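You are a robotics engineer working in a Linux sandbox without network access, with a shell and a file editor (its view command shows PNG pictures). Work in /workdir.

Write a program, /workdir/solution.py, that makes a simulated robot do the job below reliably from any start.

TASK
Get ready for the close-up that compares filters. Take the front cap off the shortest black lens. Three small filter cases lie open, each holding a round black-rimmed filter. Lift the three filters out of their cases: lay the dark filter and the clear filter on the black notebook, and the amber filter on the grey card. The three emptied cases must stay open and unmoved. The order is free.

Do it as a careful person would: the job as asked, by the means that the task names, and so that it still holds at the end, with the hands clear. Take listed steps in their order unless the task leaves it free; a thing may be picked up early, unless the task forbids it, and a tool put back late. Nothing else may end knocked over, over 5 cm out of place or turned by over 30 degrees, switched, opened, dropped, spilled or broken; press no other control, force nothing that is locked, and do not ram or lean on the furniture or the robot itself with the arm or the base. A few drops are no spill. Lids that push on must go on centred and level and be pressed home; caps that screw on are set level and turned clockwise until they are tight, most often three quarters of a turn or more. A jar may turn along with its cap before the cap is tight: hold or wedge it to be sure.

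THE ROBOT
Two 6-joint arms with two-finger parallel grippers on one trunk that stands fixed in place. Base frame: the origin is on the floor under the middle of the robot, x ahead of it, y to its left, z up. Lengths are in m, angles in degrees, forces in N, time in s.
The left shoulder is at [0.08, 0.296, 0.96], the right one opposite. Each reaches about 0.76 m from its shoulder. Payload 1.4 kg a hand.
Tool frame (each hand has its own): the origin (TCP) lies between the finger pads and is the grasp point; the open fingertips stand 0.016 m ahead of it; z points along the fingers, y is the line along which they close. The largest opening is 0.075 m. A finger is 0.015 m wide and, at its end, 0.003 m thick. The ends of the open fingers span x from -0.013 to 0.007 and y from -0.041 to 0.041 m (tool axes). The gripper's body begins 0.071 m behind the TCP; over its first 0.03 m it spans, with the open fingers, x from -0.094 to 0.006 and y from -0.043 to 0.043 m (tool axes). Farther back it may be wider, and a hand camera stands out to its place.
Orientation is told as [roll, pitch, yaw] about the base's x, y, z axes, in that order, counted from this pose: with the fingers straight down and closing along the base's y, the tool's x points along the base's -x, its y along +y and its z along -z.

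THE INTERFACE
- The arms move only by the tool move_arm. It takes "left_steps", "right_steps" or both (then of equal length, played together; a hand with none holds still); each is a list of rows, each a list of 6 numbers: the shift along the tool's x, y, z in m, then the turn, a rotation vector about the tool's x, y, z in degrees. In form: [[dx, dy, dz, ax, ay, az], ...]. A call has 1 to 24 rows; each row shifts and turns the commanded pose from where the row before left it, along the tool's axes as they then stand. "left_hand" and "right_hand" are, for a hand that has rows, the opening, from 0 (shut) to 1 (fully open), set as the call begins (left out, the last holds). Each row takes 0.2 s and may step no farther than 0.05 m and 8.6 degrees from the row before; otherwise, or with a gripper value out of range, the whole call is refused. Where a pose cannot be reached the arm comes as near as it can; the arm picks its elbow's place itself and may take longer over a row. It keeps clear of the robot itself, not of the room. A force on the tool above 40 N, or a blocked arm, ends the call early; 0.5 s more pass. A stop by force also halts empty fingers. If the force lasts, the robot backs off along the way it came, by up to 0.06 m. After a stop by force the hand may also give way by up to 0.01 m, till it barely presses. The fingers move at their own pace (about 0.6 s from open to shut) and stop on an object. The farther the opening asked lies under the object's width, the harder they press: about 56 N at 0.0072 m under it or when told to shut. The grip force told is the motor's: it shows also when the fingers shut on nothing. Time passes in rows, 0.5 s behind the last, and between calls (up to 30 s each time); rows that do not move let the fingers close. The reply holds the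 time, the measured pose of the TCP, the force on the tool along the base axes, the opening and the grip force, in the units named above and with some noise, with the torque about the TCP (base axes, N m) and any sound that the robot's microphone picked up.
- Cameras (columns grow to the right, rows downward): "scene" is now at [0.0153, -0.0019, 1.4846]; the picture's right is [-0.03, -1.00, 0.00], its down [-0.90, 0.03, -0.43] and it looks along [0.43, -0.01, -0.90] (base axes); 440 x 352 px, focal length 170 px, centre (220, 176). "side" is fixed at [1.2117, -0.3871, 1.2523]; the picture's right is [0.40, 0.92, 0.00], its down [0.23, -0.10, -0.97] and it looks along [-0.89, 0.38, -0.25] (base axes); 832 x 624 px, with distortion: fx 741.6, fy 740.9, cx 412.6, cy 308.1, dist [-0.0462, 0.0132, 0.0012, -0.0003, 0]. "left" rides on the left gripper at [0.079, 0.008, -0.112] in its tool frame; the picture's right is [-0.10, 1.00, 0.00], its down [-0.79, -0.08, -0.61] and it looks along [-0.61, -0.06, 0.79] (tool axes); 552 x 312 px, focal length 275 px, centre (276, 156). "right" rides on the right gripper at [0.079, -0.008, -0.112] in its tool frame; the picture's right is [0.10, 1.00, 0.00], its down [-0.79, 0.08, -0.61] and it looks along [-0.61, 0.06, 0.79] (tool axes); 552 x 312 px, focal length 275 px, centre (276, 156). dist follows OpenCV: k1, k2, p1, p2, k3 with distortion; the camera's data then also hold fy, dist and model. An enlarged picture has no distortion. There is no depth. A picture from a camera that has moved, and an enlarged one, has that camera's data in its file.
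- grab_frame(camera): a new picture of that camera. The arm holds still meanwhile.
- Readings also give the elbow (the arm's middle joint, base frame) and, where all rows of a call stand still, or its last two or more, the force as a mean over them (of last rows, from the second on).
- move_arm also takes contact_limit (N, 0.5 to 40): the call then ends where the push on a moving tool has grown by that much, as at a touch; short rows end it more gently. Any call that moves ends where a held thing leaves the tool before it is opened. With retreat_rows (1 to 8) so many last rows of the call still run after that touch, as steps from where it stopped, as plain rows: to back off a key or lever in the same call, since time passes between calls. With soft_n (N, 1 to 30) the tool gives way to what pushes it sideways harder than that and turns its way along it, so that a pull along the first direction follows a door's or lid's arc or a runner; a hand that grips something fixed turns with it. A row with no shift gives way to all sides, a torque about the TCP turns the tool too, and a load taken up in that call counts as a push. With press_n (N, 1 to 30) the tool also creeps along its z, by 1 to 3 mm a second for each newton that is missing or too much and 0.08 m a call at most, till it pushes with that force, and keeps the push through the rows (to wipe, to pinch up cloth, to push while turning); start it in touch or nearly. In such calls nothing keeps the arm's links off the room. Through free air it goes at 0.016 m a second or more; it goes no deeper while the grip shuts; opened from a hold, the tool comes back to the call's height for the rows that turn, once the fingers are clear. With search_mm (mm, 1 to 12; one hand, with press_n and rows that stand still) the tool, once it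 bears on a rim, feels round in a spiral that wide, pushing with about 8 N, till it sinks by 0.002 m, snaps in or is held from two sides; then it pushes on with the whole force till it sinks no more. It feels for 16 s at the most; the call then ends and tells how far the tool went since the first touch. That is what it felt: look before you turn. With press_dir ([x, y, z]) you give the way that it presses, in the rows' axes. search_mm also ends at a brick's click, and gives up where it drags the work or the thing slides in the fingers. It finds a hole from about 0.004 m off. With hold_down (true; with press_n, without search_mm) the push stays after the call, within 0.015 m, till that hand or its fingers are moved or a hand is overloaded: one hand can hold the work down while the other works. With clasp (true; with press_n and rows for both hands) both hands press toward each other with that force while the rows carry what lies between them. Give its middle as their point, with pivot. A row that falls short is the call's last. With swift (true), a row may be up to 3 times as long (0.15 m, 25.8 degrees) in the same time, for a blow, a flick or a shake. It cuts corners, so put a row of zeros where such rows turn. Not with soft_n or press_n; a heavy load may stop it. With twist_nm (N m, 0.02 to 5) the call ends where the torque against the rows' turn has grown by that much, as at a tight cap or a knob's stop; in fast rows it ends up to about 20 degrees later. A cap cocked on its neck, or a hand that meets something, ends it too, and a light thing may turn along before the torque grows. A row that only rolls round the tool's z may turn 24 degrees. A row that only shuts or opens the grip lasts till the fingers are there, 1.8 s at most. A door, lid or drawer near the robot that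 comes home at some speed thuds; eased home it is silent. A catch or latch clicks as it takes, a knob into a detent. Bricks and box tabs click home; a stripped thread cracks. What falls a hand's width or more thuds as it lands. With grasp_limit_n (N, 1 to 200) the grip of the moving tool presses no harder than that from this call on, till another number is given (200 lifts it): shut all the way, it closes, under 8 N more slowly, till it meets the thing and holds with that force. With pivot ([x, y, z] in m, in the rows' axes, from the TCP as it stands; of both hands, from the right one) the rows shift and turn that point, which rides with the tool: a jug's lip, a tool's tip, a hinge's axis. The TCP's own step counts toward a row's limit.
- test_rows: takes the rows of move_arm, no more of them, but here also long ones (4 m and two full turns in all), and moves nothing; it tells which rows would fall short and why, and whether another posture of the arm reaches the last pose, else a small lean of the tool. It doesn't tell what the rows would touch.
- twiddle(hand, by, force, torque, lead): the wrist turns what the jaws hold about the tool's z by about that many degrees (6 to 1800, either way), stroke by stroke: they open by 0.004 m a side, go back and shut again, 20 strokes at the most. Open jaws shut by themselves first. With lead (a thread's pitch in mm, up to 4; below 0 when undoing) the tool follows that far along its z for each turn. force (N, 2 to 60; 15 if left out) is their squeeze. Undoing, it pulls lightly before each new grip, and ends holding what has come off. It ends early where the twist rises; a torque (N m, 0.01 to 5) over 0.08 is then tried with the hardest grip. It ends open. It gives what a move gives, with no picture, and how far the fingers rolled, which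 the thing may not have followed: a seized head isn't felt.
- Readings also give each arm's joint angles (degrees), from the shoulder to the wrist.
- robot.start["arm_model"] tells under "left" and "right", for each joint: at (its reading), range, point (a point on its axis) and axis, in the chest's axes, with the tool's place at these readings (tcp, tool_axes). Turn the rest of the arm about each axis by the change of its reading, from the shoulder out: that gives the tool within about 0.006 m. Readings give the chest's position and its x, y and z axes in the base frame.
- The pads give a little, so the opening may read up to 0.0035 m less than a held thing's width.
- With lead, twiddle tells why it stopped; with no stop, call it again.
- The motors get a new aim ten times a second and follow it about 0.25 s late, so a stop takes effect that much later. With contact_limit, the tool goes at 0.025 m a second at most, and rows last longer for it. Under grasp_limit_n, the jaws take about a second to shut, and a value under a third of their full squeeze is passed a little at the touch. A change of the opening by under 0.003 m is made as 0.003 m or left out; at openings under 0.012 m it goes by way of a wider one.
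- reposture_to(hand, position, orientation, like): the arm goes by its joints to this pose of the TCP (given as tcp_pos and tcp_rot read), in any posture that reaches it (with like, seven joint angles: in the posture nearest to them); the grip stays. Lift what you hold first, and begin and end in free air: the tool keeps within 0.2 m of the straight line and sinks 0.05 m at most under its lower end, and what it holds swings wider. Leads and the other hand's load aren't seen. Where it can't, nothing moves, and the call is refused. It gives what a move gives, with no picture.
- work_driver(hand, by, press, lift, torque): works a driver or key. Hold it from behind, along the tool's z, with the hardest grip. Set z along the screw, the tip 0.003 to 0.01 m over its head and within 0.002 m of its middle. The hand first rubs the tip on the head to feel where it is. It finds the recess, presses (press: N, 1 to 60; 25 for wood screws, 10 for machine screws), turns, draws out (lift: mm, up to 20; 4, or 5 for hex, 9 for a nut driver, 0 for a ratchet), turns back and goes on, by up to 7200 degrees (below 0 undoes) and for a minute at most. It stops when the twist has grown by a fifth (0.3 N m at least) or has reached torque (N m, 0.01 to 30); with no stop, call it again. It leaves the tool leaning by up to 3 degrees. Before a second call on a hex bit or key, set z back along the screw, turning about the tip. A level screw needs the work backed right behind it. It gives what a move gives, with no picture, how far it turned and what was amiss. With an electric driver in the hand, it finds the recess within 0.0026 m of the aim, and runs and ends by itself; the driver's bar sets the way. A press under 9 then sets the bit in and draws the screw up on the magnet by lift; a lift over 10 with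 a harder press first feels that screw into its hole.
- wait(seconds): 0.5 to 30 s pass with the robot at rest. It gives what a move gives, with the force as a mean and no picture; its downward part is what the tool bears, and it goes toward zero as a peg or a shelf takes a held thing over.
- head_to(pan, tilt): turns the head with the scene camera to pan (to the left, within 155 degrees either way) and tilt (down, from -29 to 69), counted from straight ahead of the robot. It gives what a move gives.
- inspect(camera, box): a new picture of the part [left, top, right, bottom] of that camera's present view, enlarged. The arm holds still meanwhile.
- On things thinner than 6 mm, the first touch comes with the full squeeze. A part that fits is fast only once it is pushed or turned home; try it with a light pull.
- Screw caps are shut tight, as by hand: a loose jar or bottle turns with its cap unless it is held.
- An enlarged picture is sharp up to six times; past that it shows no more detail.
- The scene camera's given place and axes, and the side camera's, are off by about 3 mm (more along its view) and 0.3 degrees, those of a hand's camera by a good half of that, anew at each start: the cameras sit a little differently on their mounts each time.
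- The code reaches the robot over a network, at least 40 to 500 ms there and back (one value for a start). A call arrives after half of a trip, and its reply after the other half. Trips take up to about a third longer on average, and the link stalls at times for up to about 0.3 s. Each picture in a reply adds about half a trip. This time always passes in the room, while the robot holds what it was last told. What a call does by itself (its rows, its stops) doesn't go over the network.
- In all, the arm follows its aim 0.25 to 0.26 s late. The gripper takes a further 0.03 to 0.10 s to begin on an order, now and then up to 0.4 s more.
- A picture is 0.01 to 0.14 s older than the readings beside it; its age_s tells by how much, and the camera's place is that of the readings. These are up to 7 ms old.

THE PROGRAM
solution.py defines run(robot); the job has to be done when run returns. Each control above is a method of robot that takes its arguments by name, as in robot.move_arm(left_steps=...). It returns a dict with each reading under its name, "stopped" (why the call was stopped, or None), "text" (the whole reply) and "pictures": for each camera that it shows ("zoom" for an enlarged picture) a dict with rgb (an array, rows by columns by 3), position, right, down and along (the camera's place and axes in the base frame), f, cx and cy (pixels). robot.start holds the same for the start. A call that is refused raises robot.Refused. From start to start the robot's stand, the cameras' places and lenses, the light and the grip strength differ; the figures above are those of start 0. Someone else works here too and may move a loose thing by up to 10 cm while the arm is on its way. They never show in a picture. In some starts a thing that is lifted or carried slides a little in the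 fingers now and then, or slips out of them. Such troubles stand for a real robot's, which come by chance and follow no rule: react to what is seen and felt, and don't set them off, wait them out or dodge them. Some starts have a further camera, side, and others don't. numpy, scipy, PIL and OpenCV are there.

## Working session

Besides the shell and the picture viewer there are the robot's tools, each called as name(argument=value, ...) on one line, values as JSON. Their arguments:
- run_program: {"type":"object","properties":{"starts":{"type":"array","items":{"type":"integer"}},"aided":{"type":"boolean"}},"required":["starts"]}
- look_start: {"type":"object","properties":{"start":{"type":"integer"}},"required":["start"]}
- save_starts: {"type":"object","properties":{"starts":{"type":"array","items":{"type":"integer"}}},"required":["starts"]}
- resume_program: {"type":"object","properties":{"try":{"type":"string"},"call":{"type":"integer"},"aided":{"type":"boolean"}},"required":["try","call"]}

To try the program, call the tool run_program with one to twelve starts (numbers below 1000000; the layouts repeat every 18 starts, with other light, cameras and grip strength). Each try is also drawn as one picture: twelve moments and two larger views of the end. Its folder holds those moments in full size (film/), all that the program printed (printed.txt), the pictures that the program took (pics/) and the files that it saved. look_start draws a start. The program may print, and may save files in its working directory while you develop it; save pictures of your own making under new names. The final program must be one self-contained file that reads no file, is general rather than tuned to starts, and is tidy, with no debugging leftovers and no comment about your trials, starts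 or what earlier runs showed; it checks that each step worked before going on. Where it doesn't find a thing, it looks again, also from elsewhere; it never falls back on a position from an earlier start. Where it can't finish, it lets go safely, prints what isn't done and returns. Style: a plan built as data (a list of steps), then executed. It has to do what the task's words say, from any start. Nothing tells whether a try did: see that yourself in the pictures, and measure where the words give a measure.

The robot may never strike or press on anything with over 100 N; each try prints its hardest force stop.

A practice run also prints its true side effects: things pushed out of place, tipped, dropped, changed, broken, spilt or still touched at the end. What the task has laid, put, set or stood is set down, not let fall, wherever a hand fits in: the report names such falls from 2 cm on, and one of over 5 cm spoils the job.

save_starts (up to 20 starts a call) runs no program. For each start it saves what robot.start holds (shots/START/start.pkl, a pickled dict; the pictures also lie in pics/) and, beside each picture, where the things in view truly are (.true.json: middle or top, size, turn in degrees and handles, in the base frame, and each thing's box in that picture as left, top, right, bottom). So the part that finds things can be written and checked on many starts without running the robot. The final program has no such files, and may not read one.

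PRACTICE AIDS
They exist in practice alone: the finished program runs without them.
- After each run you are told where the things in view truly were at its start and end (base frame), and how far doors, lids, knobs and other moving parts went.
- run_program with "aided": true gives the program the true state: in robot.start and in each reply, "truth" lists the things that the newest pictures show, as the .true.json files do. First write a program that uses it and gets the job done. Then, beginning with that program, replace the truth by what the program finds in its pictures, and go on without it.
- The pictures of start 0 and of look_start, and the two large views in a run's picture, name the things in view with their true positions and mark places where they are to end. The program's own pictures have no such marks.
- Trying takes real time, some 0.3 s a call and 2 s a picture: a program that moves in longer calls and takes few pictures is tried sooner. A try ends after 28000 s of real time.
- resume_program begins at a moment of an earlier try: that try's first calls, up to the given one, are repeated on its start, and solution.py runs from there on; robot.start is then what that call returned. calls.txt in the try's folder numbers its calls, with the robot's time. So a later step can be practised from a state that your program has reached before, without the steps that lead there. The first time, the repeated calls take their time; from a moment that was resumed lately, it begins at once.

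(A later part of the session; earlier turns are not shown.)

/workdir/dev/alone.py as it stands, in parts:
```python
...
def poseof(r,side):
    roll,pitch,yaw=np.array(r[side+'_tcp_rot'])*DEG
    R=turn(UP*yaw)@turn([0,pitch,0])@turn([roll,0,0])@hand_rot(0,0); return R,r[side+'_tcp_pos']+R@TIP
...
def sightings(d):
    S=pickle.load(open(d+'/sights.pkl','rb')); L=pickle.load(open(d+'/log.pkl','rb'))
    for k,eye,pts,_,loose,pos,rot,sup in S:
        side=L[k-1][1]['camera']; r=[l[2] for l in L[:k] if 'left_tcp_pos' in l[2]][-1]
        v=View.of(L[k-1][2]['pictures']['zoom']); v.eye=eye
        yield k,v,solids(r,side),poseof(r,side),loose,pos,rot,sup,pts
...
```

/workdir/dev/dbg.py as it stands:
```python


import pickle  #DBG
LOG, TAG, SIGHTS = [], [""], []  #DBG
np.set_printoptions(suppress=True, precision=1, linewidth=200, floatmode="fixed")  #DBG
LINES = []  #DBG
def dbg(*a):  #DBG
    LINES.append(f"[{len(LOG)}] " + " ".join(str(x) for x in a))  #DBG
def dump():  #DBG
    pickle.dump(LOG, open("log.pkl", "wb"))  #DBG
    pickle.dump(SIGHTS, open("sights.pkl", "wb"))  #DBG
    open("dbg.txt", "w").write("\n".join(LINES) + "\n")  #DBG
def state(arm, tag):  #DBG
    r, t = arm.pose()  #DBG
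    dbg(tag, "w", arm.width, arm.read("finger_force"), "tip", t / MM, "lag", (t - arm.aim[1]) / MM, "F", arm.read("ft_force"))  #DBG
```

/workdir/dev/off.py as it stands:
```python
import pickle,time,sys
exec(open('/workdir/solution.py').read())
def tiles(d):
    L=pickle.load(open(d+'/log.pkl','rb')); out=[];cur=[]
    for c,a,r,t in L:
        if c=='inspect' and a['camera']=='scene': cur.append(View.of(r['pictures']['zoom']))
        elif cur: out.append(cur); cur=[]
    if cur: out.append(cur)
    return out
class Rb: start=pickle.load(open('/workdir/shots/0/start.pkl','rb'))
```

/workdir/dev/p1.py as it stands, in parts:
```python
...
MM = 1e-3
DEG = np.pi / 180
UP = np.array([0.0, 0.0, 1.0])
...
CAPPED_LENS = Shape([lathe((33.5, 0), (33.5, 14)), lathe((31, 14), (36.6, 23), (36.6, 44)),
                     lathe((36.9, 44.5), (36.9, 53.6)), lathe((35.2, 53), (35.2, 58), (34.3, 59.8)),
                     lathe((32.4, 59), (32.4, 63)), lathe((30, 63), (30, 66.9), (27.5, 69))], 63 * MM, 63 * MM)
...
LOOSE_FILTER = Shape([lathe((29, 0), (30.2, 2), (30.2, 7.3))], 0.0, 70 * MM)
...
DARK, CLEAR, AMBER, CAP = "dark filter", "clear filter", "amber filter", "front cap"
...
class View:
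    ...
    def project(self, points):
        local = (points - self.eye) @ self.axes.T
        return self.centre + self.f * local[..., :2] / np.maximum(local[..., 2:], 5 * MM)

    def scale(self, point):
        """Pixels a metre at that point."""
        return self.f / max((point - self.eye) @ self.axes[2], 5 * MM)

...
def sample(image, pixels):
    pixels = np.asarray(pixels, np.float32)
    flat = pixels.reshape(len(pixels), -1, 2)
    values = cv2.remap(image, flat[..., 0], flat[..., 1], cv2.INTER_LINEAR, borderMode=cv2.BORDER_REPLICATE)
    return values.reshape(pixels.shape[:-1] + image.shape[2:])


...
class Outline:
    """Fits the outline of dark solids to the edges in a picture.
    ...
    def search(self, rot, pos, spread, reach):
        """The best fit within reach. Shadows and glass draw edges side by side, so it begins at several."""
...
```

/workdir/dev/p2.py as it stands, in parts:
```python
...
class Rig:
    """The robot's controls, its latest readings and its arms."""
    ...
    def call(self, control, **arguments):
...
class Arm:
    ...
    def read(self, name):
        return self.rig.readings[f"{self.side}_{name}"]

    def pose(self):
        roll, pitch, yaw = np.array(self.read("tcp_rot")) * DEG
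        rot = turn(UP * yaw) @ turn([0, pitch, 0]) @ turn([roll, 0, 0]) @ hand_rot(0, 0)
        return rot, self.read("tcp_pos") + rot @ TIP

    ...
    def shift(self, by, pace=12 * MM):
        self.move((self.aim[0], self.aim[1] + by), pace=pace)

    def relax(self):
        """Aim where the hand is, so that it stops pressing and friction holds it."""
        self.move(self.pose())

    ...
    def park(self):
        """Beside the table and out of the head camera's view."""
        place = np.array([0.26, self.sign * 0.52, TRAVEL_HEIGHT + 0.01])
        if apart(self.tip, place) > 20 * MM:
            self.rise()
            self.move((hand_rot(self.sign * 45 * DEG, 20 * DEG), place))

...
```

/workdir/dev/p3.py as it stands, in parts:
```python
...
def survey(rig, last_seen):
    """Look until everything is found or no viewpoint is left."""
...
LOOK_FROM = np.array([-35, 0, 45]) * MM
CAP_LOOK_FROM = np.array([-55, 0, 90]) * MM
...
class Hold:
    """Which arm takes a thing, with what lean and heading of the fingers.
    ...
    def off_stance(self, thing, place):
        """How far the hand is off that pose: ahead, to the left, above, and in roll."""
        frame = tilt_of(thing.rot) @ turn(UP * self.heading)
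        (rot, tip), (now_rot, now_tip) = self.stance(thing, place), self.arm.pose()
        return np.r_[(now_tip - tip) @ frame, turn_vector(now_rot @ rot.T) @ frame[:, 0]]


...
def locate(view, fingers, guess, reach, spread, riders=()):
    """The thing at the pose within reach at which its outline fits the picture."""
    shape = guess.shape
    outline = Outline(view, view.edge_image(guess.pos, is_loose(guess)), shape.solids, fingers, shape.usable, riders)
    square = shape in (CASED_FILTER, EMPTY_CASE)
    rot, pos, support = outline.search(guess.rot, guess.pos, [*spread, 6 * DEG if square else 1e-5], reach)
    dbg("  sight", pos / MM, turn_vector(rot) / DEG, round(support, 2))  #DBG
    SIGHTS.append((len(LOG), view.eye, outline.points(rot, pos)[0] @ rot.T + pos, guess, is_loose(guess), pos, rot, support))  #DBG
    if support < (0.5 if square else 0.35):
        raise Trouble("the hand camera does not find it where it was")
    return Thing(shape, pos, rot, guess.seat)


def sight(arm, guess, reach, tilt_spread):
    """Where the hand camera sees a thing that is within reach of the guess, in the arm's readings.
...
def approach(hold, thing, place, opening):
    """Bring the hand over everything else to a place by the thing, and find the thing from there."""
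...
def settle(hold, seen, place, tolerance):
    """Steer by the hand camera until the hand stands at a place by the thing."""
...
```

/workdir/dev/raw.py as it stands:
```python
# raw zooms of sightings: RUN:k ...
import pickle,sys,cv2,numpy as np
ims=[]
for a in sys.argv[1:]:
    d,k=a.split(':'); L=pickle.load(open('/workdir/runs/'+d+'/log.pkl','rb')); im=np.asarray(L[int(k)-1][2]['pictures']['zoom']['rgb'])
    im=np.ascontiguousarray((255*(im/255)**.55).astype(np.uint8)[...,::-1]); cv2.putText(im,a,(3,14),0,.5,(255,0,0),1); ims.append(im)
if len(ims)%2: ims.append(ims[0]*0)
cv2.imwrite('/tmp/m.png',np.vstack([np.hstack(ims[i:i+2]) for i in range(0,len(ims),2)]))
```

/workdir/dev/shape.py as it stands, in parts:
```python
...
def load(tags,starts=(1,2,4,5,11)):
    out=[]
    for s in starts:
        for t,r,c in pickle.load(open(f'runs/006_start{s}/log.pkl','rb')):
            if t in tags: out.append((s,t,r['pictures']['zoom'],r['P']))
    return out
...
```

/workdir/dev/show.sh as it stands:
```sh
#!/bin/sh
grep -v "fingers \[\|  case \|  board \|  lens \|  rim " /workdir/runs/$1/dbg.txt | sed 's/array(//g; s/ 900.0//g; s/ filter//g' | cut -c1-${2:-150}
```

View /tmp/m.png

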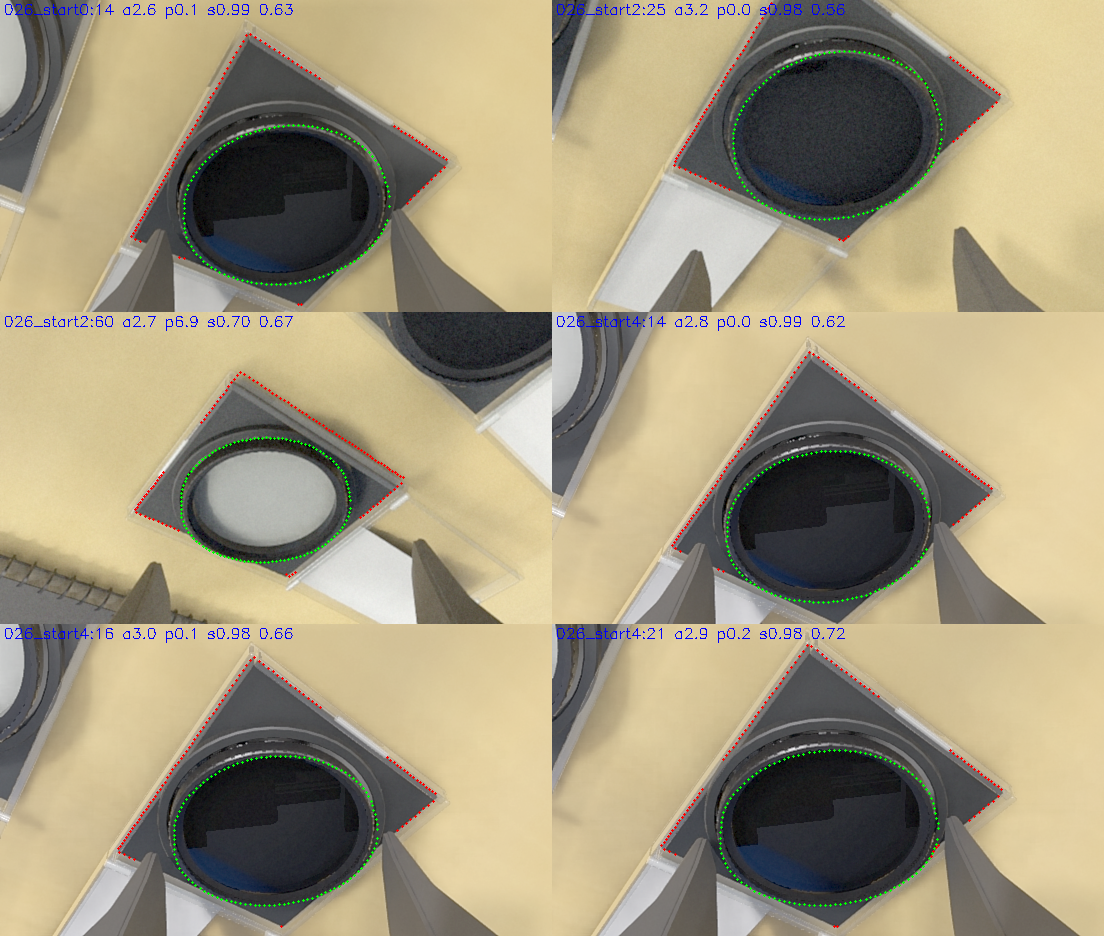

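```bash
cd /workdir; cat > dev/two2.py <<'E'
exec(open('/workdir/dev/alone.py').read().split("if __name__")[0])
data=[s for d in sys.argv[1:] for s in sightings(d) if not s[4] and s[7]>0.8 and s[8][:,2].max()-s[5][2]<0.03]
def opened(im,v,p,mm): w=int(round(mm*MM*v.scale(p)))|1; return cv2.morphologyEx(np.float32(im),cv2.MORPH_OPEN,np.ones((w,w),np.uint8))
V={'logsum':lambda v,p:opened(np.log(v.rgb.sum(2)+20),v,p,1),
 'logblue':lambda v,p:opened(np.log(v.rgb[...,2]+7),v,p,1),
 'logblue20':lambda v,p:opened(np.log(v.rgb[...,2]+25),v,p,1),
 'logblue20 1.6':lambda v,p:opened(np.log(v.rgb[...,2]+25),v,p,1.6),
 'blue':lambda v,p:opened(v.rgb[...,2],v,p,1),
 'logsum100':lambda v,p:opened(np.log(v.rgb.sum(2)+100),v,p,1),
 'min':lambda v,p:opened(np.log(v.rgb.min(2)+25),v,p,1)}
for name,f in V.items():
    rng=np.random.default_rng(0); E=[]
    for k,v,hid,(R,tip),loose,pos,rot,sup,pts in data:
        g=pos+rot@[*rng.uniform(-3,3,2)*MM,6.3*MM]
        o=Outline(v,f(v,g),LOOSE_FILTER.solids,hid)
        r,p,s=o.search(rot,g,[4*MM,4*MM,.3*MM,3*DEG,3*DEG,1e-5],10*MM)
        e=(v.project(p+r[:,2]*7.3*MM)-v.project(pos+rot[:,2]*10.3*MM))/v.scale(p)/MM
        dark=sample(v.rgb,v.project(pos+rot[:,2]*8*MM)[None])[0,0]<35
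        E.append([*e,s,dark])
    E=np.array(E); n=np.hypot(E[:,0],E[:,1]); D=E[:,3]>0
    print(f'{name:14} n {len(E)} dark {D.sum()} >2: {(n[D]>2).sum()} {(n[~D]>2).sum()} >1.5: {(n>1.5).sum()} lat sd {E[:,0].std():.2f} max {abs(E[:,0]).max():.1f} sup {E[:,2].mean():.2f} min {E[:,2].min():.2f}')
E
python dev/two2.py runs/026_start? runs/025_start? runs/024_start?
```

```text
logsum         n 151 dark 51 >2: 3 0 >1.5: 4 lat sd 0.53 max 1.8 sup 0.69 min 0.55
logblue        n 151 dark 51 >2: 3 0 >1.5: 6 lat sd 0.66 max 3.1 sup 0.70 min 0.50
logblue20      n 151 dark 51 >2: 3 1 >1.5: 7 lat sd 0.73 max 4.3 sup 0.69 min 0.49
logblue20 1.6  n 151 dark 51 >2: 3 0 >1.5: 4 lat sd 0.54 max 1.6 sup 0.68 min 0.51
blue           n 151 dark 51 >2: 6 1 >1.5: 10 lat sd 0.64 max 2.8 sup 0.63 min 0.46
logsum100      n 151 dark 51 >2: 4 1 >1.5: 6 lat sd 0.66 max 4.0 sup 0.67 min 0.51
min            n 151 dark 51 >2: 4 0 >1.5: 7 lat sd 0.65 max 2.7 sup 0.67 min 0.53
```

```bash
cd /workdir; dev/show.sh 026_start2 130 | sed -n '2,48p'; python dev/raw.py 026_start2:19 026_start2:36 026_start2:51 026_start4:21
```

```text
[12]   sight [566.0 365.2 898.6] [ 0.4 -0.6  2.4] 0.88
[14]   sight [565.5 363.8 899.7] [ 0.5 -0.8  2.4] 0.91
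[14]  hover [ 1.9 -0.1 -3.8  0.3]
[15]    down 3.0 w 0.066 0.1 tip [564.1 363.0 910.7] lag [-2.1 -2.4 -7.2] F [10.9, 0.3, 1.8]
[16]    down 2.7 w 0.066 0.0 tip [565.0 363.4 910.4] lag [-1.3 -2.1 -4.5] F [6.4, 0.9, 1.5]
[17]    down 1.3 w 0.066 0.1 tip [564.2 363.9 909.0] lag [-1.1 -1.4 -2.9] F [-9.4, -1.9, -2.5]
[18]    down 3.8 w 0.066 0.0 tip [563.7 363.9 911.5] lag [ 0.4 -1.0  2.7] F [-2.2, -1.1, -0.8]
[18]  rest [0.4 1.2 3.8 0.5]
[19]   sight [565.4 363.4 899.1] [ 0.5 -0.7  2.4] 0.95
[20]  shut w 0.0512 0.0 tip [563.8 363.8 912.4] lag [ 0.5 -1.1  3.6] F [4.0, 0.0, 1.5]
[25]   sight [564.3 365.2 898.6] [ 0.6 -0.6  1.0] 0.94
[27]   sight [563.7 365.3 899.7] [ 0.7 -0.8  1.0] 0.92
[27]  hover [-0.2  0.0 -4.8  1.0]
[29]   sight [564.1 365.2 899.5] [ 0.6 -0.8  1.1] 0.96
[29]  hover [-1.7  1.1  2.7 -0.2]
[30]    down 9.4 w 0.066 0.1 tip [560.1 364.1 916.8] lag [-2.6 -0.7 -6.8] F [7.7, 1.1, 1.9]
[31]    down 7.7 w 0.066 0.1 tip [561.0 363.5 915.1] lag [-1.8 -1.3 -5.5] F [4.8, 0.0, 1.6]
[32]    down 4.8 w 0.066 0.1 tip [561.1 364.1 912.2] lag [-1.4 -0.7 -5.4] F [9.1, 1.1, 1.9]
[33]    down 4.1 w 0.066 0.0 tip [562.6 364.2 911.5] lag [ 0.1 -0.6 -3.1] F [6.8, 0.3, 1.8]
[34]    down 4.5 w 0.066 0.0 tip [561.5 364.1 911.9] lag [ 0.1 -0.4  0.3] F [3.0, -0.2, 0.4]
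[35]    down 3.2 w 0.066 0.1 tip [559.6 363.6 910.6] lag [-0.3 -0.7  2.0] F [-6.4, 0.1, -2.7]
[35]  rest [-2.8  1.9  3.2 -0.1]
[36]   sight [564.0 365.4 899.0] [ 0.8 -0.7  1.1] 0.89
[37]  shut w 0.0567 3.9 tip [560.4 364.0 910.0] lag [ 0.6 -0.3  1.4] F [1.6, 0.9, 1.3]
[43]   sight [564.1 365.3 898.9] [ 0.5 -0.7  1.0] 0.93
[45]   sight [564.0 365.3 899.4] [ 0.7 -0.8  1.0] 0.89
[45]  hover [-1.8  0.6 -3.4  0.7]
[46]    down 4.9 w 0.0657 0.1 tip [560.2 363.3 912.2] lag [-2.1 -0.4 -6.6] F [7.8, 1.1, 1.3]
[47]    down 6.2 w 0.0657 0.1 tip [559.8 363.7 913.5] lag [-2.1  0.0 -2.3] F [-4.2, -1.2, -0.9]
[48]    down 2.9 w 0.0657 0.1 tip [558.5 363.4 910.2] lag [-1.5  0.2 -2.6] F [9.5, 1.1, 2.7]
[49]    down 1.8 w 0.0657 0.0 tip [559.1 363.1 909.1] lag [-1.1 -0.2 -0.7] F [7.3, 0.7, 3.4]
[50]    down 1.8 w 0.0657 0.1 tip [559.1 362.8 909.1] lag [ 1.0 -0.1  2.4] F [6.5, 0.7, 3.6]
[50]  rest [-3.6  1.5  1.8  0.8]
[51]   sight [563.8 365.4 898.8] [ 0.8 -0.6  1.1] 0.89
[52]  shut w 0.0573 4.3 tip [557.4 362.3 909.7] lag [-0.7 -0.6  3.0] F [4.4, 0.4, 2.8]
[60]   sight [564.6 255.7 896.4] [-1.1  0.4  1.6] 0.91
[62]   sight [562.3 257.6 899.1] [-0.8  0.2  1.9] 0.89
[62]  hover [ 4.1 -1.7 -7.6 -1.8]
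[64]   sight [562.6 258.5 899.0] [-0.8  0.2  2.0] 0.85
[64]  hover [ 1.3 -2.5 -0.6  0.0]
[66]   sight [562.7 258.3 899.2] [-0.8  0.2  2.0] 0.88
[66]  hover [-1.6 -0.6 -1.2 -0.1]
[67]    down 8.9 w 0.066 0.2 tip [559.8 260.7 916.0] lag [-2.9 -1.7 -5.9] F [8.5, -0.9, 1.9]
[68]    down 5.6 w 0.066 0.1 tip [558.8 260.5 912.7] lag [-2.6 -2.0 -6.2] F [11.4, 0.1, 2.6]
[69]    down 1.8 w 0.066 0.0 tip [558.4 260.9 908.9] lag [-3.2 -1.6 -7.0] F [-3.4, -0.4, -1.4]
[70]    down 2.4 w 0.066 0.1 tip [558.3 260.3 909.6] lag [-2.2 -2.2 -3.3] F [7.0, 0.5, 0.1]
[71]    down 1.4 w 0.066 0.2 tip [559.3 261.3 908.5] lag [-1.0 -1.3 -1.4] F [6.8, -0.4, 2.3]
```

View /tmp/m.png

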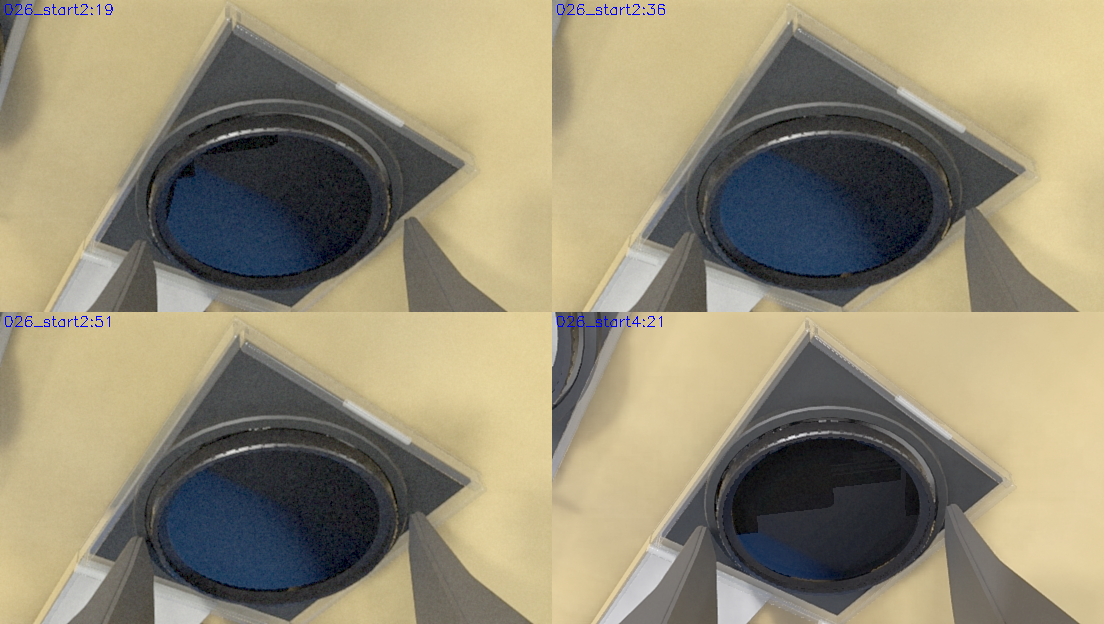

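```bash
cd /workdir; cat > dev/x8.py <<'E'

def run(robot):
    rig = Rig(robot)
    try:
        for arm in rig.arms: arm.park()
        table = survey(rig, {})
        for name, arm, lean, heading in ((DARK, rig.arms[0], 26, 43), (AMBER, rig.arms[1], 26, 44), (CAP, rig.arms[1], 55, 70)):
            disc = table.discs[name]; shape = disc.shape
            hold = Hold(arm, lean * DEG, heading * DEG, arm.tilt, arm.offset)
            hover, rest = np.array([-1 * MM, 0, shape.top + 8 * MM]), np.array([-1 * MM, 0, shape.ledge + 1.5 * MM])
            tol = [2 * MM, 1 * MM, 4 * MM, 0.7 * DEG]
            try:
                op = 65 * MM if name != CAP else 63 * MM
                seen = approach(hold, disc, CAP_LOOK_FROM if shape is CAPPED_LENS else LOOK_FROM + UP * shape.top, op)
                for mode in ("plain", "press", "press"):
                    seen = settle(hold, seen, hover, tol)
                    out = [hold.off_stance(seen, rest)[:3] / MM]
                    if mode == "plain":
                        for k in range(int(out[0][2] / 3) + 5):
                            arm.shift(-seen.rot[:, 2] * 3 * MM)
                            out.append(hold.off_stance(seen, rest)[:3] / MM)
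                    else:
                        t0 = rig.readings["time_s"]
                        r = rig.call("move_arm", **{arm.side + "_steps": [[0.0] * 6] * 8}, press_n=2, press_dir=(-seen.rot[:, 2] @ arm.aim[0]).tolist())
                        dbg("TEXT", r["time_s"] - t0, r["text"][:600])
                        arm.aim = arm.pose()
                        out.append(hold.off_stance(seen, rest)[:3] / MM)
                    s2 = sight(arm, seen, 3 * MM, 0.7 * DEG)
                    dbg("RES", name[:5], mode, *out, "seen", hold.off_stance(s2, rest)[:3] / MM, arm.read("ft_force"))
                    arm.relax(); arm.shift(UP * 25 * MM)
                    seen = sight(arm, seen, 10 * MM, 1.5 * DEG)
            except Trouble as t:
                dbg("RES", t)
            arm.park()
    finally:
        dump()
E
cat dev/p1.py dev/dbg.py dev/p2.py dev/p3.py dev/x8.py > solution.py; python -c "import solution"
```

```text
(no output)
```

run_program(starts=[2,1])

```text
start 2: the program crashed; ended at 182 s after 134 calls; force stops 0; side effects: none; picture: runs/027_start2/film.png
truly, at the start (base frame, m): standard prime lens middle [0.53, -0.12, 0.936], turned -90.0 degrees; 58mm neutral density filter middle [0.561, 0.36, 0.907], turned 115.0 degrees; notebook middle [0.54, 0.1, 0.906], turned -90.0 degrees; 58mm UV filter middle [0.56, 0.26, 0.907], turned 55.0 degrees; 58mm warming filter middle [0.56, -0.22, 0.907], turned 115.0 degrees; plastic grey card middle [0.54, -0.34, 0.901], turned -90.0 degrees; 58mm UV filter case middle [0.56, 0.26, 0.904], turned 90.0 degrees; 58mm neutral density filter case middle [0.56, 0.36, 0.904], turned 90.0 degrees; 58mm warming filter case middle [0.56, -0.22, 0.904], turned 90.0 degrees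; standard prime rear cap middle [0.53, -0.12, 0.907], turned -90.0 degrees; standard lens focus ring middle [0.53, -0.12, 0.949], turned to 0.0 degrees (shut 0.0, open 110.0); standard prime front cap middle [0.53, -0.12, 0.965], turned -90.0 degrees; 58mm UV filter case lid middle [0.639, 0.26, 0.905], turned to 175.0 degrees (shut 0.0, open 175.0); 58mm neutral density filter case lid middle [0.639, 0.36, 0.905], turned to 175.0 degrees (shut 0.0, open 175.0); 58mm warming filter case lid middle [0.639, -0.22, 0.905], turned to 175.0 degrees (shut 0.0, open 175.0)
truly, at the end (base frame, m): standard prime lens middle [0.53, -0.119, 0.936], turned -92.0 degrees; 58mm neutral density filter middle [0.561, 0.361, 0.907], turned 114.0 degrees; notebook middle [0.54, 0.1, 0.906], turned -90.0 degrees; 58mm UV filter middle [0.56, 0.26, 0.907], turned 55.0 degrees; 58mm warming filter middle [0.563, -0.22, 0.907], turned 115.0 degrees; plastic grey card middle [0.54, -0.34, 0.901], turned -90.0 degrees; 58mm neutral density filter case middle [0.561, 0.361, 0.904], turned 89.0 degrees; 58mm UV filter case middle [0.56, 0.26, 0.904], turned 90.0 degrees; 58mm neutral density filter case lid middle [0.64, 0.361, 0.905], turned to 175.0 degrees (shut 0.0, open 175.0)
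truly, parts that move: standard lens focus ring turns from 0 (shut) to 110 (open) degrees: 0 at the start, 0 to 0 on the way, 0 at the end; 58mm UV filter case lid turns from 0 (shut) to 175 (open) degrees: 175 at the start, 175 to 175 on the way, 175 at the end; 58mm neutral density filter case lid turns from 0 (shut) to 175 (open) degrees: 175 at the start, 175 to 175 on the way, 175 at the end; 58mm warming filter case lid turns from 0 (shut) to 175 (open) degrees: 175 at the start, 175 to 175 on the way, 175 at the end; 58mm polarizer ring turns from 0 (shut) to 360 (open) degrees: 0 at the start, 0 to 0 on the way, 0 at the end; 58mm polarizing filter case lid turns from 0 (shut) to 175 (open) degrees: -0 at the start, -0 to -0 on the way, -0 at the end; 77mm polarizing filter case lid turns from 0 (shut) to 175 (open) degrees: -0 at the start, -0 to -0 on the way, -0 at the end; 77mm polarizer ring turns from 0 (shut) to 360 (open) degrees: -0 at the start, -0 to -0 on the way, -0 at the end
Traceback (most recent call last):
  File "solution.py", line 1334, in run
    dump()
    ~~~~^^
  File "solution.py", line 541, in dump
    pickle.dump(SIGHTS, open("sights.pkl", "wb"))  #DBG
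    ~~~~~~~~~~~^^^^^^^^^^^^^^^^^^^^^^^^^^^^^^^^^^
_pickle.PicklingError: Can't pickle <class '<run_path>.Thing'>: import of module '<run_path>' failed

start 1: the program crashed; ended at 169 s after 133 calls; force stops 0; side effects: none; picture: runs/027_start1/film.png
truly, at the start (base frame, m): standard prime lens middle [0.48, -0.17, 0.936], turned -90.0 degrees; 58mm neutral density filter middle [0.511, 0.31, 0.907], turned 115.0 degrees; notebook middle [0.49, 0.05, 0.906], turned -90.0 degrees; 58mm UV filter middle [0.51, 0.21, 0.907], turned 55.0 degrees; 58mm warming filter middle [0.51, -0.27, 0.907], turned 115.0 degrees; plastic grey card middle [0.49, -0.39, 0.901], turned -90.0 degrees; standard prime rear cap middle [0.48, -0.17, 0.907], turned -90.0 degrees; standard lens focus ring middle [0.48, -0.17, 0.949], turned to 0.0 degrees (shut 0.0, open 110.0); standard prime front cap middle [0.48, -0.17, 0.965], turned -90.0 degrees; 58mm warming filter case middle [0.51, -0.27, 0.904], turned 90.0 degrees; 58mm UV filter case middle [0.51, 0.21, 0.904], turned 90.0 degrees; 58mm neutral density filter case middle [0.51, 0.31, 0.904], turned 90.0 degrees; 58mm warming filter case lid middle [0.589, -0.27, 0.905], turned to 175.0 degrees (shut 0.0, open 175.0); 58mm UV filter case lid middle [0.589, 0.21, 0.905], turned to 175.0 degrees (shut 0.0, open 175.0); 58mm neutral density filter case lid middle [0.589, 0.31, 0.905], turned to 175.0 degrees (shut 0.0, open 175.0)
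truly, at the end (base frame, m): standard prime lens middle [0.475, -0.167, 0.936], turned -97.0 degrees; 58mm neutral density filter middle [0.512, 0.313, 0.907], turned 114.0 degrees; notebook middle [0.49, 0.05, 0.906], turned -90.0 degrees; 58mm UV filter middle [0.51, 0.21, 0.907], turned 55.0 degrees; 58mm warming filter middle [0.514, -0.268, 0.907], turned 115.0 degrees; plastic grey card middle [0.49, -0.39, 0.901], turned -90.0 degrees; 58mm neutral density filter case middle [0.512, 0.313, 0.904], turned 89.0 degrees; 58mm warming filter case middle [0.514, -0.268, 0.904], turned 90.0 degrees; standard prime focus switch middle [0.475, -0.205, 0.931], slid to 0.0 (shut 0.0, open 0.004); 58mm neutral density filter case lid middle [0.591, 0.312, 0.905], turned to 175.0 degrees (shut 0.0, open 175.0); 58mm UV filter case middle [0.51, 0.21, 0.904], turned 90.0 degrees; standard prime front cap middle [0.475, -0.167, 0.965], turned -97.0 degrees; standard lens focus ring middle [0.475, -0.167, 0.949], turned to 0.0 degrees (shut 0.0, open 110.0); standard prime rear cap middle [0.475, -0.167, 0.907], turned -97.0 degrees; 58mm warming filter case lid middle [0.593, -0.268, 0.905], turned to 175.0 degrees (shut 0.0, open 175.0)
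truly, parts that move: standard lens focus ring turns from 0 (shut) to 110 (open) degrees: 0 at the start, 0 to 0 on the way, 0 at the end; 58mm warming filter case lid turns from 0 (shut) to 175 (open) degrees: 175 at the start, 175 to 175 on the way, 175 at the end; 58mm UV filter case lid turns from 0 (shut) to 175 (open) degrees: 175 at the start, 175 to 175 on the way, 175 at the end; 58mm neutral density filter case lid turns from 0 (shut) to 175 (open) degrees: 175 at the start, 175 to 175 on the way, 175 at the end; 58mm polarizing filter case lid turns from 0 (shut) to 175 (open) degrees: -0 at the start, -0 to -0 on the way, -0 at the end; 77mm polarizing filter case lid turns from 0 (shut) to 175 (open) degrees: -0 at the start, -0 to -0 on the way, -0 at the end; 77mm polarizer ring turns from 0 (shut) to 360 (open) degrees: -0 at the start, -0 to -0 on the way, -0 at the end; standard prime focus switch slides from 0 (shut) to 4 (open) mm: 0 at the start, 0 to 0 on the way, 0 at the end
Traceback (most recent call last):
  File "solution.py", line 1334, in run
    dump()
    ~~~~^^
  File "solution.py", line 541, in dump
    pickle.dump(SIGHTS, open("sights.pkl", "wb"))  #DBG
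    ~~~~~~~~~~~^^^^^^^^^^^^^^^^^^^^^^^^^^^^^^^^^^
_pickle.PicklingError: Can't pickle <class '<run_path>.Thing'>: import of module '<run_path>' failed
```

```bash
cd /workdir; grep -h "RES" runs/027_start*/dbg.txt | sed 's/\[ */[/g; s/  */ /g'; grep -h -A8 TEXT runs/027_start2/dbg.txt | head -9
```

```text
grep: runs/027_start*/dbg.txt: No such file or directory
grep: runs/027_start2/dbg.txt: No such file or directory
```

```bash
cd /workdir; sed -i 's/@ rot.T + pos, guess, is_loose(guess)/@ rot.T + pos, (guess.pos, guess.rot), is_loose(guess)/' dev/p3.py; python - <<'E'
exec(open('/workdir/dev/alone.py').read().split("if __name__")[0])
for d in ['027_start2','027_start1']:
    L=pickle.load(open(f'runs/{d}/log.pkl','rb')); last=None; run=[]; shown=False
    for i,(c,a,r,t) in enumerate(L):
        if c!='move_arm': continue
        side='left' if 'left_steps' in a else 'right'; rows=np.array(a[side+'_steps']); R,tip=poseof(r,side)
        left=R[:,1]*[1,1,0]; left/=np.linalg.norm(left); F=np.c_[np.cross(left,UP),left,UP]
        step=len(rows)==1 and abs(np.linalg.norm(rows[0,:3])-3e-3)<1e-5
        if step or 'press_n' in a:
            run.append((tip-base)@F/MM)
            if 'press_n' in a:
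                print(d,i,'press',run[-1],r[side+'_ft_force'],round(r['time_s']-t0,1)); run=[]
                if not shown: print(r['text'][:700]); shown=True
        else:
            if run: print(d,i,'plain',' '.join(f'{x:.1f},{y:.1f},{z:.1f} |' for x,y,z in run)); run=[]
            base=tip; t0=r['time_s']
E
```

```text
027_start2 27 plain 0.1,0.1,-2.3 | 0.3,-1.5,-2.7 | 0.5,-0.6,-6.9 | 1.5,-0.7,-9.7 | 2.4,-1.6,-9.9 | 2.7,-1.3,-10.4 | 2.6,-1.3,-10.6 | 3.2,-1.3,-10.8 |
027_start2 32 press [ 1.0 -0.6 -9.6] [6.3, 0.1, 3.5] 2.7
time_s: 44.8
left_tcp_pos: [0.5635, 0.3601, 0.924]
left_tcp_rot: [0.0, -26.0, 42.6]
left_ft_force: [6.3, 0.1, 3.5]
left_mean force: [9.58, 0.36, 3.25]
left_ft_torque: [-0.06, 0.15, -0.05]
left_gripper_width: 0.066
left_finger_force: 0.0
left_joint angles: [-4.5, 43.5, 0.0, 57.8, 57.6, 105.7, 35.1]
left_elbow: [0.2609, 0.316, 1.1511]
right_tcp_pos: [0.2569, -0.5195, 1.026]
right_tcp_rot: [-0.2, -19.8, -44.8]
right_ft_force: [-1.3, 1.7, -0.5]
right_mean force: [-1.17, 1.67, -0.99]
right_ft_torque: [-0.02, 0.04, -0.01]
right_gripper_width: 0.075
right_finger_force: 0.0
right_joint angles: [-48.2, -2.9, 0.0, 96.8, 66.4, 89.0, -3.2]
right_elbow: [0.064, -0.305, 1.224]
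left joints allow a turn abo
027_start2 43 press [  0.6  -0.1 -12.6] [8.3, -0.3, 4.4] 2.6
027_start2 69 plain -0.8,0.1,-3.6 | -0.6,-0.6,-5.0 | 0.4,-0.6,-5.0 | 0.6,-0.9,-5.5 | 1.1,-0.8,-6.0 | 1.0,-0.8,-6.0 | 1.0,-1.1,-6.1 |
027_start2 80 press [  1.2   1.1 -15.8] [-1.6, -0.8, 3.8] 2.6
027_start2 109 plain -0.8,1.0,-4.7 | -1.2,0.9,-7.5 | -0.9,1.0,-10.4 | -0.9,0.6,-12.2 | -0.8,0.5,-14.6 | 0.0,-0.6,-14.6 | 1.2,-0.4,-14.9 | 1.8,-0.4,-15.0 | 3.0,-0.2,-15.3 |
027_start2 118 press [  3.4  -0.2 -12.6] [6.9, 0.1, 3.4] 2.7
027_start2 127 press [  1.6  -1.5 -17.5] [0.4, 1.3, 1.8] 2.7
027_start1 26 plain 0.7,-0.2,-2.5 | 1.0,0.0,-4.8 | 1.6,-0.5,-7.6 | 2.0,-0.9,-10.7 | 2.1,-0.8,-12.3 | 2.2,-0.8,-12.8 | 3.0,-0.5,-13.3 | 4.2,-0.9,-13.4 | 4.9,-1.0,-13.5 |
027_start1 33 press [  2.5  -0.9 -12.6] [1.8, -1.6, 5.1] 2.4
time_s: 43.6
left_tcp_pos: [0.5164, 0.3131, 0.9298]
left_tcp_rot: [0.2, -31.5, 42.9]
left_ft_force: [1.8, -1.6, 5.1]
left_mean force: [1.51, -0.46, 4.14]
left_ft_torque: [0.02, 0.23, 0.02]
left_gripper_width: 0.0661
left_finger_force: 0.0
left_joint angles: [2.8, 27.5, 0.0, 83.4, 46.1, 112.1, 41.2]
left_elbow: [0.202, 0.2929, 1.194]
right_tcp_pos: [0.2573, -0.5179, 1.0264]
right_tcp_rot: [-0.2, -20.0, -45.1]
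right_ft_force: [-1.2, 2.2, -1.3]
right_mean force: [-0.99, 1.85, -1.2]
right_ft_torque: [0.0, 0.06, -0.04]
right_gripper_width: 0.0751
right_finger_force: 0.1
right_joint angles: [-47.9, -3.3, 0.0, 97.1, 66.2, 89.3, -2.6]
right_elbow: [0.0631, -0.303, 1.2241]
left joints allow a turn ab
027_start1 42 press [ 1.1 -0.5 -7.1] [4.6, -1.2, 4.9] 2.5
027_start1 68 plain 0.0,-0.2,-2.1 | 0.2,-0.6,-4.3 | 0.6,-0.4,-7.3 | 0.5,-0.6,-9.4 | 0.2,-0.1,-12.6 | 0.2,-0.6,-12.6 | 0.8,-0.6,-12.8 | 0.9,-1.0,-12.8 | 1.7,-0.8,-13.2 |
027_start1 77 press [ 1.2 -1.0 -8.6] [3.3, -1.5, 5.6] 2.5
027_start1 86 press [ 1.8 -1.4 -7.6] [4.7, -0.7, 4.8] 2.5
027_start1 110 plain -0.2,0.4,-2.9 | -0.5,-0.4,-4.2 | -0.4,0.0,-7.5 | -0.5,0.4,-10.4 | -0.6,-0.2,-12.2 | 0.5,-1.0,-12.2 | 1.3,-1.1,-12.5 | 3.7,-0.5,-12.3 |
027_start1 117 press [  2.1  -1.3 -12.7] [4.1, -0.9, 3.9] 2.7
027_start1 126 press [  2.0  -1.2 -14.6] [3.6, 0.1, 2.7] 2.6
```

```bash
cd /workdir; python - <<'E'
exec(open('/workdir/dev/alone.py').read().split("if __name__")[0])
for d in ['027_start2','027_start1']:
    L=pickle.load(open(f'runs/{d}/log.pkl','rb')); n=0
    for i,(c,a,r,t) in enumerate(L):
        if 'press_n' in a:
            side='left' if 'left_steps' in a else 'right'
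            if n==0: print(r['text'][670:1500], r['stopped'])
            n+=1
            R,tip=poseof(r,side)
            print(i,[ (np.round(np.array(l[1][side+'_steps']).sum(0)[:3]*1e3), (poseof(l[2],side)[1]-tip)/MM, l[2][side+'_ft_force']) for l in L[i+1:i+4] if l[0]=='move_arm'][:2])
E
```

```text
]
left joints allow a turn about the tool's z of: [160.0, -80.0]
chest position: [-0.0001, -0.0, 0.96]
chest axes: [[1.0, 0.0, 0.0], [0.0, 1.0, 0.0], [0.0, 0.0, 1.0]]
head pan, tilt: [0.0, 51.9] None
32 [(array([0.0, 0.0, 0.0]), array([0.0, 0.0, 0.1]), [7.6, 0.0, 2.9]), (array([-11.0,   0.0, -22.0]), array([-0.5,  0.5, 23.8]), [-3.7, -0.2, -2.3])]
43 [(array([0.0, 0.0, 0.0]), array([0.0, 0.1, 0.0]), [8.0, 0.5, 3.6]), (array([-11.0,  -0.0, -22.0]), array([-0.3,  0.6, 20.9]), [-7.7, 0.4, -3.3])]
80 [(array([0.0, 0.0, 0.0]), array([ 0.1, -0.1,  0.1]), [1.6, 0.0, 4.0]), (array([-11.0,   1.0, -23.0]), array([ 2.6,  0.3, 15.8]), [4.2, -1.2, 2.4])]
118 [(array([0.0, 0.0, 0.0]), array([0.0, 0.0, 0.0]), [6.4, 0.8, 2.8]), (array([-20.0,   0.0, -15.0]), array([-2.7, -1.5, 16.9]), [-1.4, 0.4, -2.8])]
127 [(array([0.0, 0.0, 0.0]), array([-0.4,  0.7, -0.2]), [4.6, -1.1, 2.8]), (array([-20.0,   0.0, -15.0]), array([-5.0, -0.1, 13.6]), [-2.2, -0.5, -2.3])]
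1]
left joints allow a turn about the tool's z of: [160.0, -70.0]
chest position: [-0.0001, 0.0001, 0.9599]
chest axes: [[1.0, 0.0, 0.0001], [0.0, 1.0, 0.0001], [-0.0001, -0.0001, 1.0]]
head pan, tilt: [0.0, 52.0] None
33 [(array([0.0, 0.0, 0.0]), array([0.1, 0.0, 0.0]), [1.3, -1.2, 4.6]), (array([-13.0,   0.0, -21.0]), array([-1.6,  0.3, 13.1]), [-4.9, 0.7, -3.0])]
42 [(array([0.0, 0.0, 0.0]), array([0.0, 0.0, 0.0]), [3.9, -1.3, 4.4]), (array([-13.0,   0.0, -21.0]), array([-1.6,  0.6, 14.5]), [-3.1, 0.7, -2.1])]
77 [(array([0.0, 0.0, 0.0]), array([ 0.1,  0.0, -0.0]), [2.8, -0.8, 4.4]), (array([-11.0,  -1.0, -22.0]), array([-3.3, -0.7, 15.2]), [-3.4, -0.4, -2.7])]
86 [(array([0.0, 0.0, 0.0]), array([0.0, 0.0, 0.0]), [3.9, -1.6, 4.5]), (array([-11.0,  -1.0, -22.0]), array([-2.6, -0.3, 14.9]), [-0.5, -0.9, -1.2])]
117 [(array([0.0, 0.0, 0.0]), array([0.0, 0.0, 0.0]), [4.3, -0.6, 4.4]), (array([-20.0,  -1.0, -15.0]), array([-3.6, -0.4, 10.5]), [-0.1, -0.3, -3.4])]
126 [(array([0.0, 0.0, 0.0]), array([-0.0,  0.0,  0.0]), [3.4, -0.3, 3.0]), (array([-20.0,  -1.0, -14.0]), array([-3.6, -0.3, 12.8]), [-1.5, -0.3, -1.8])]
```

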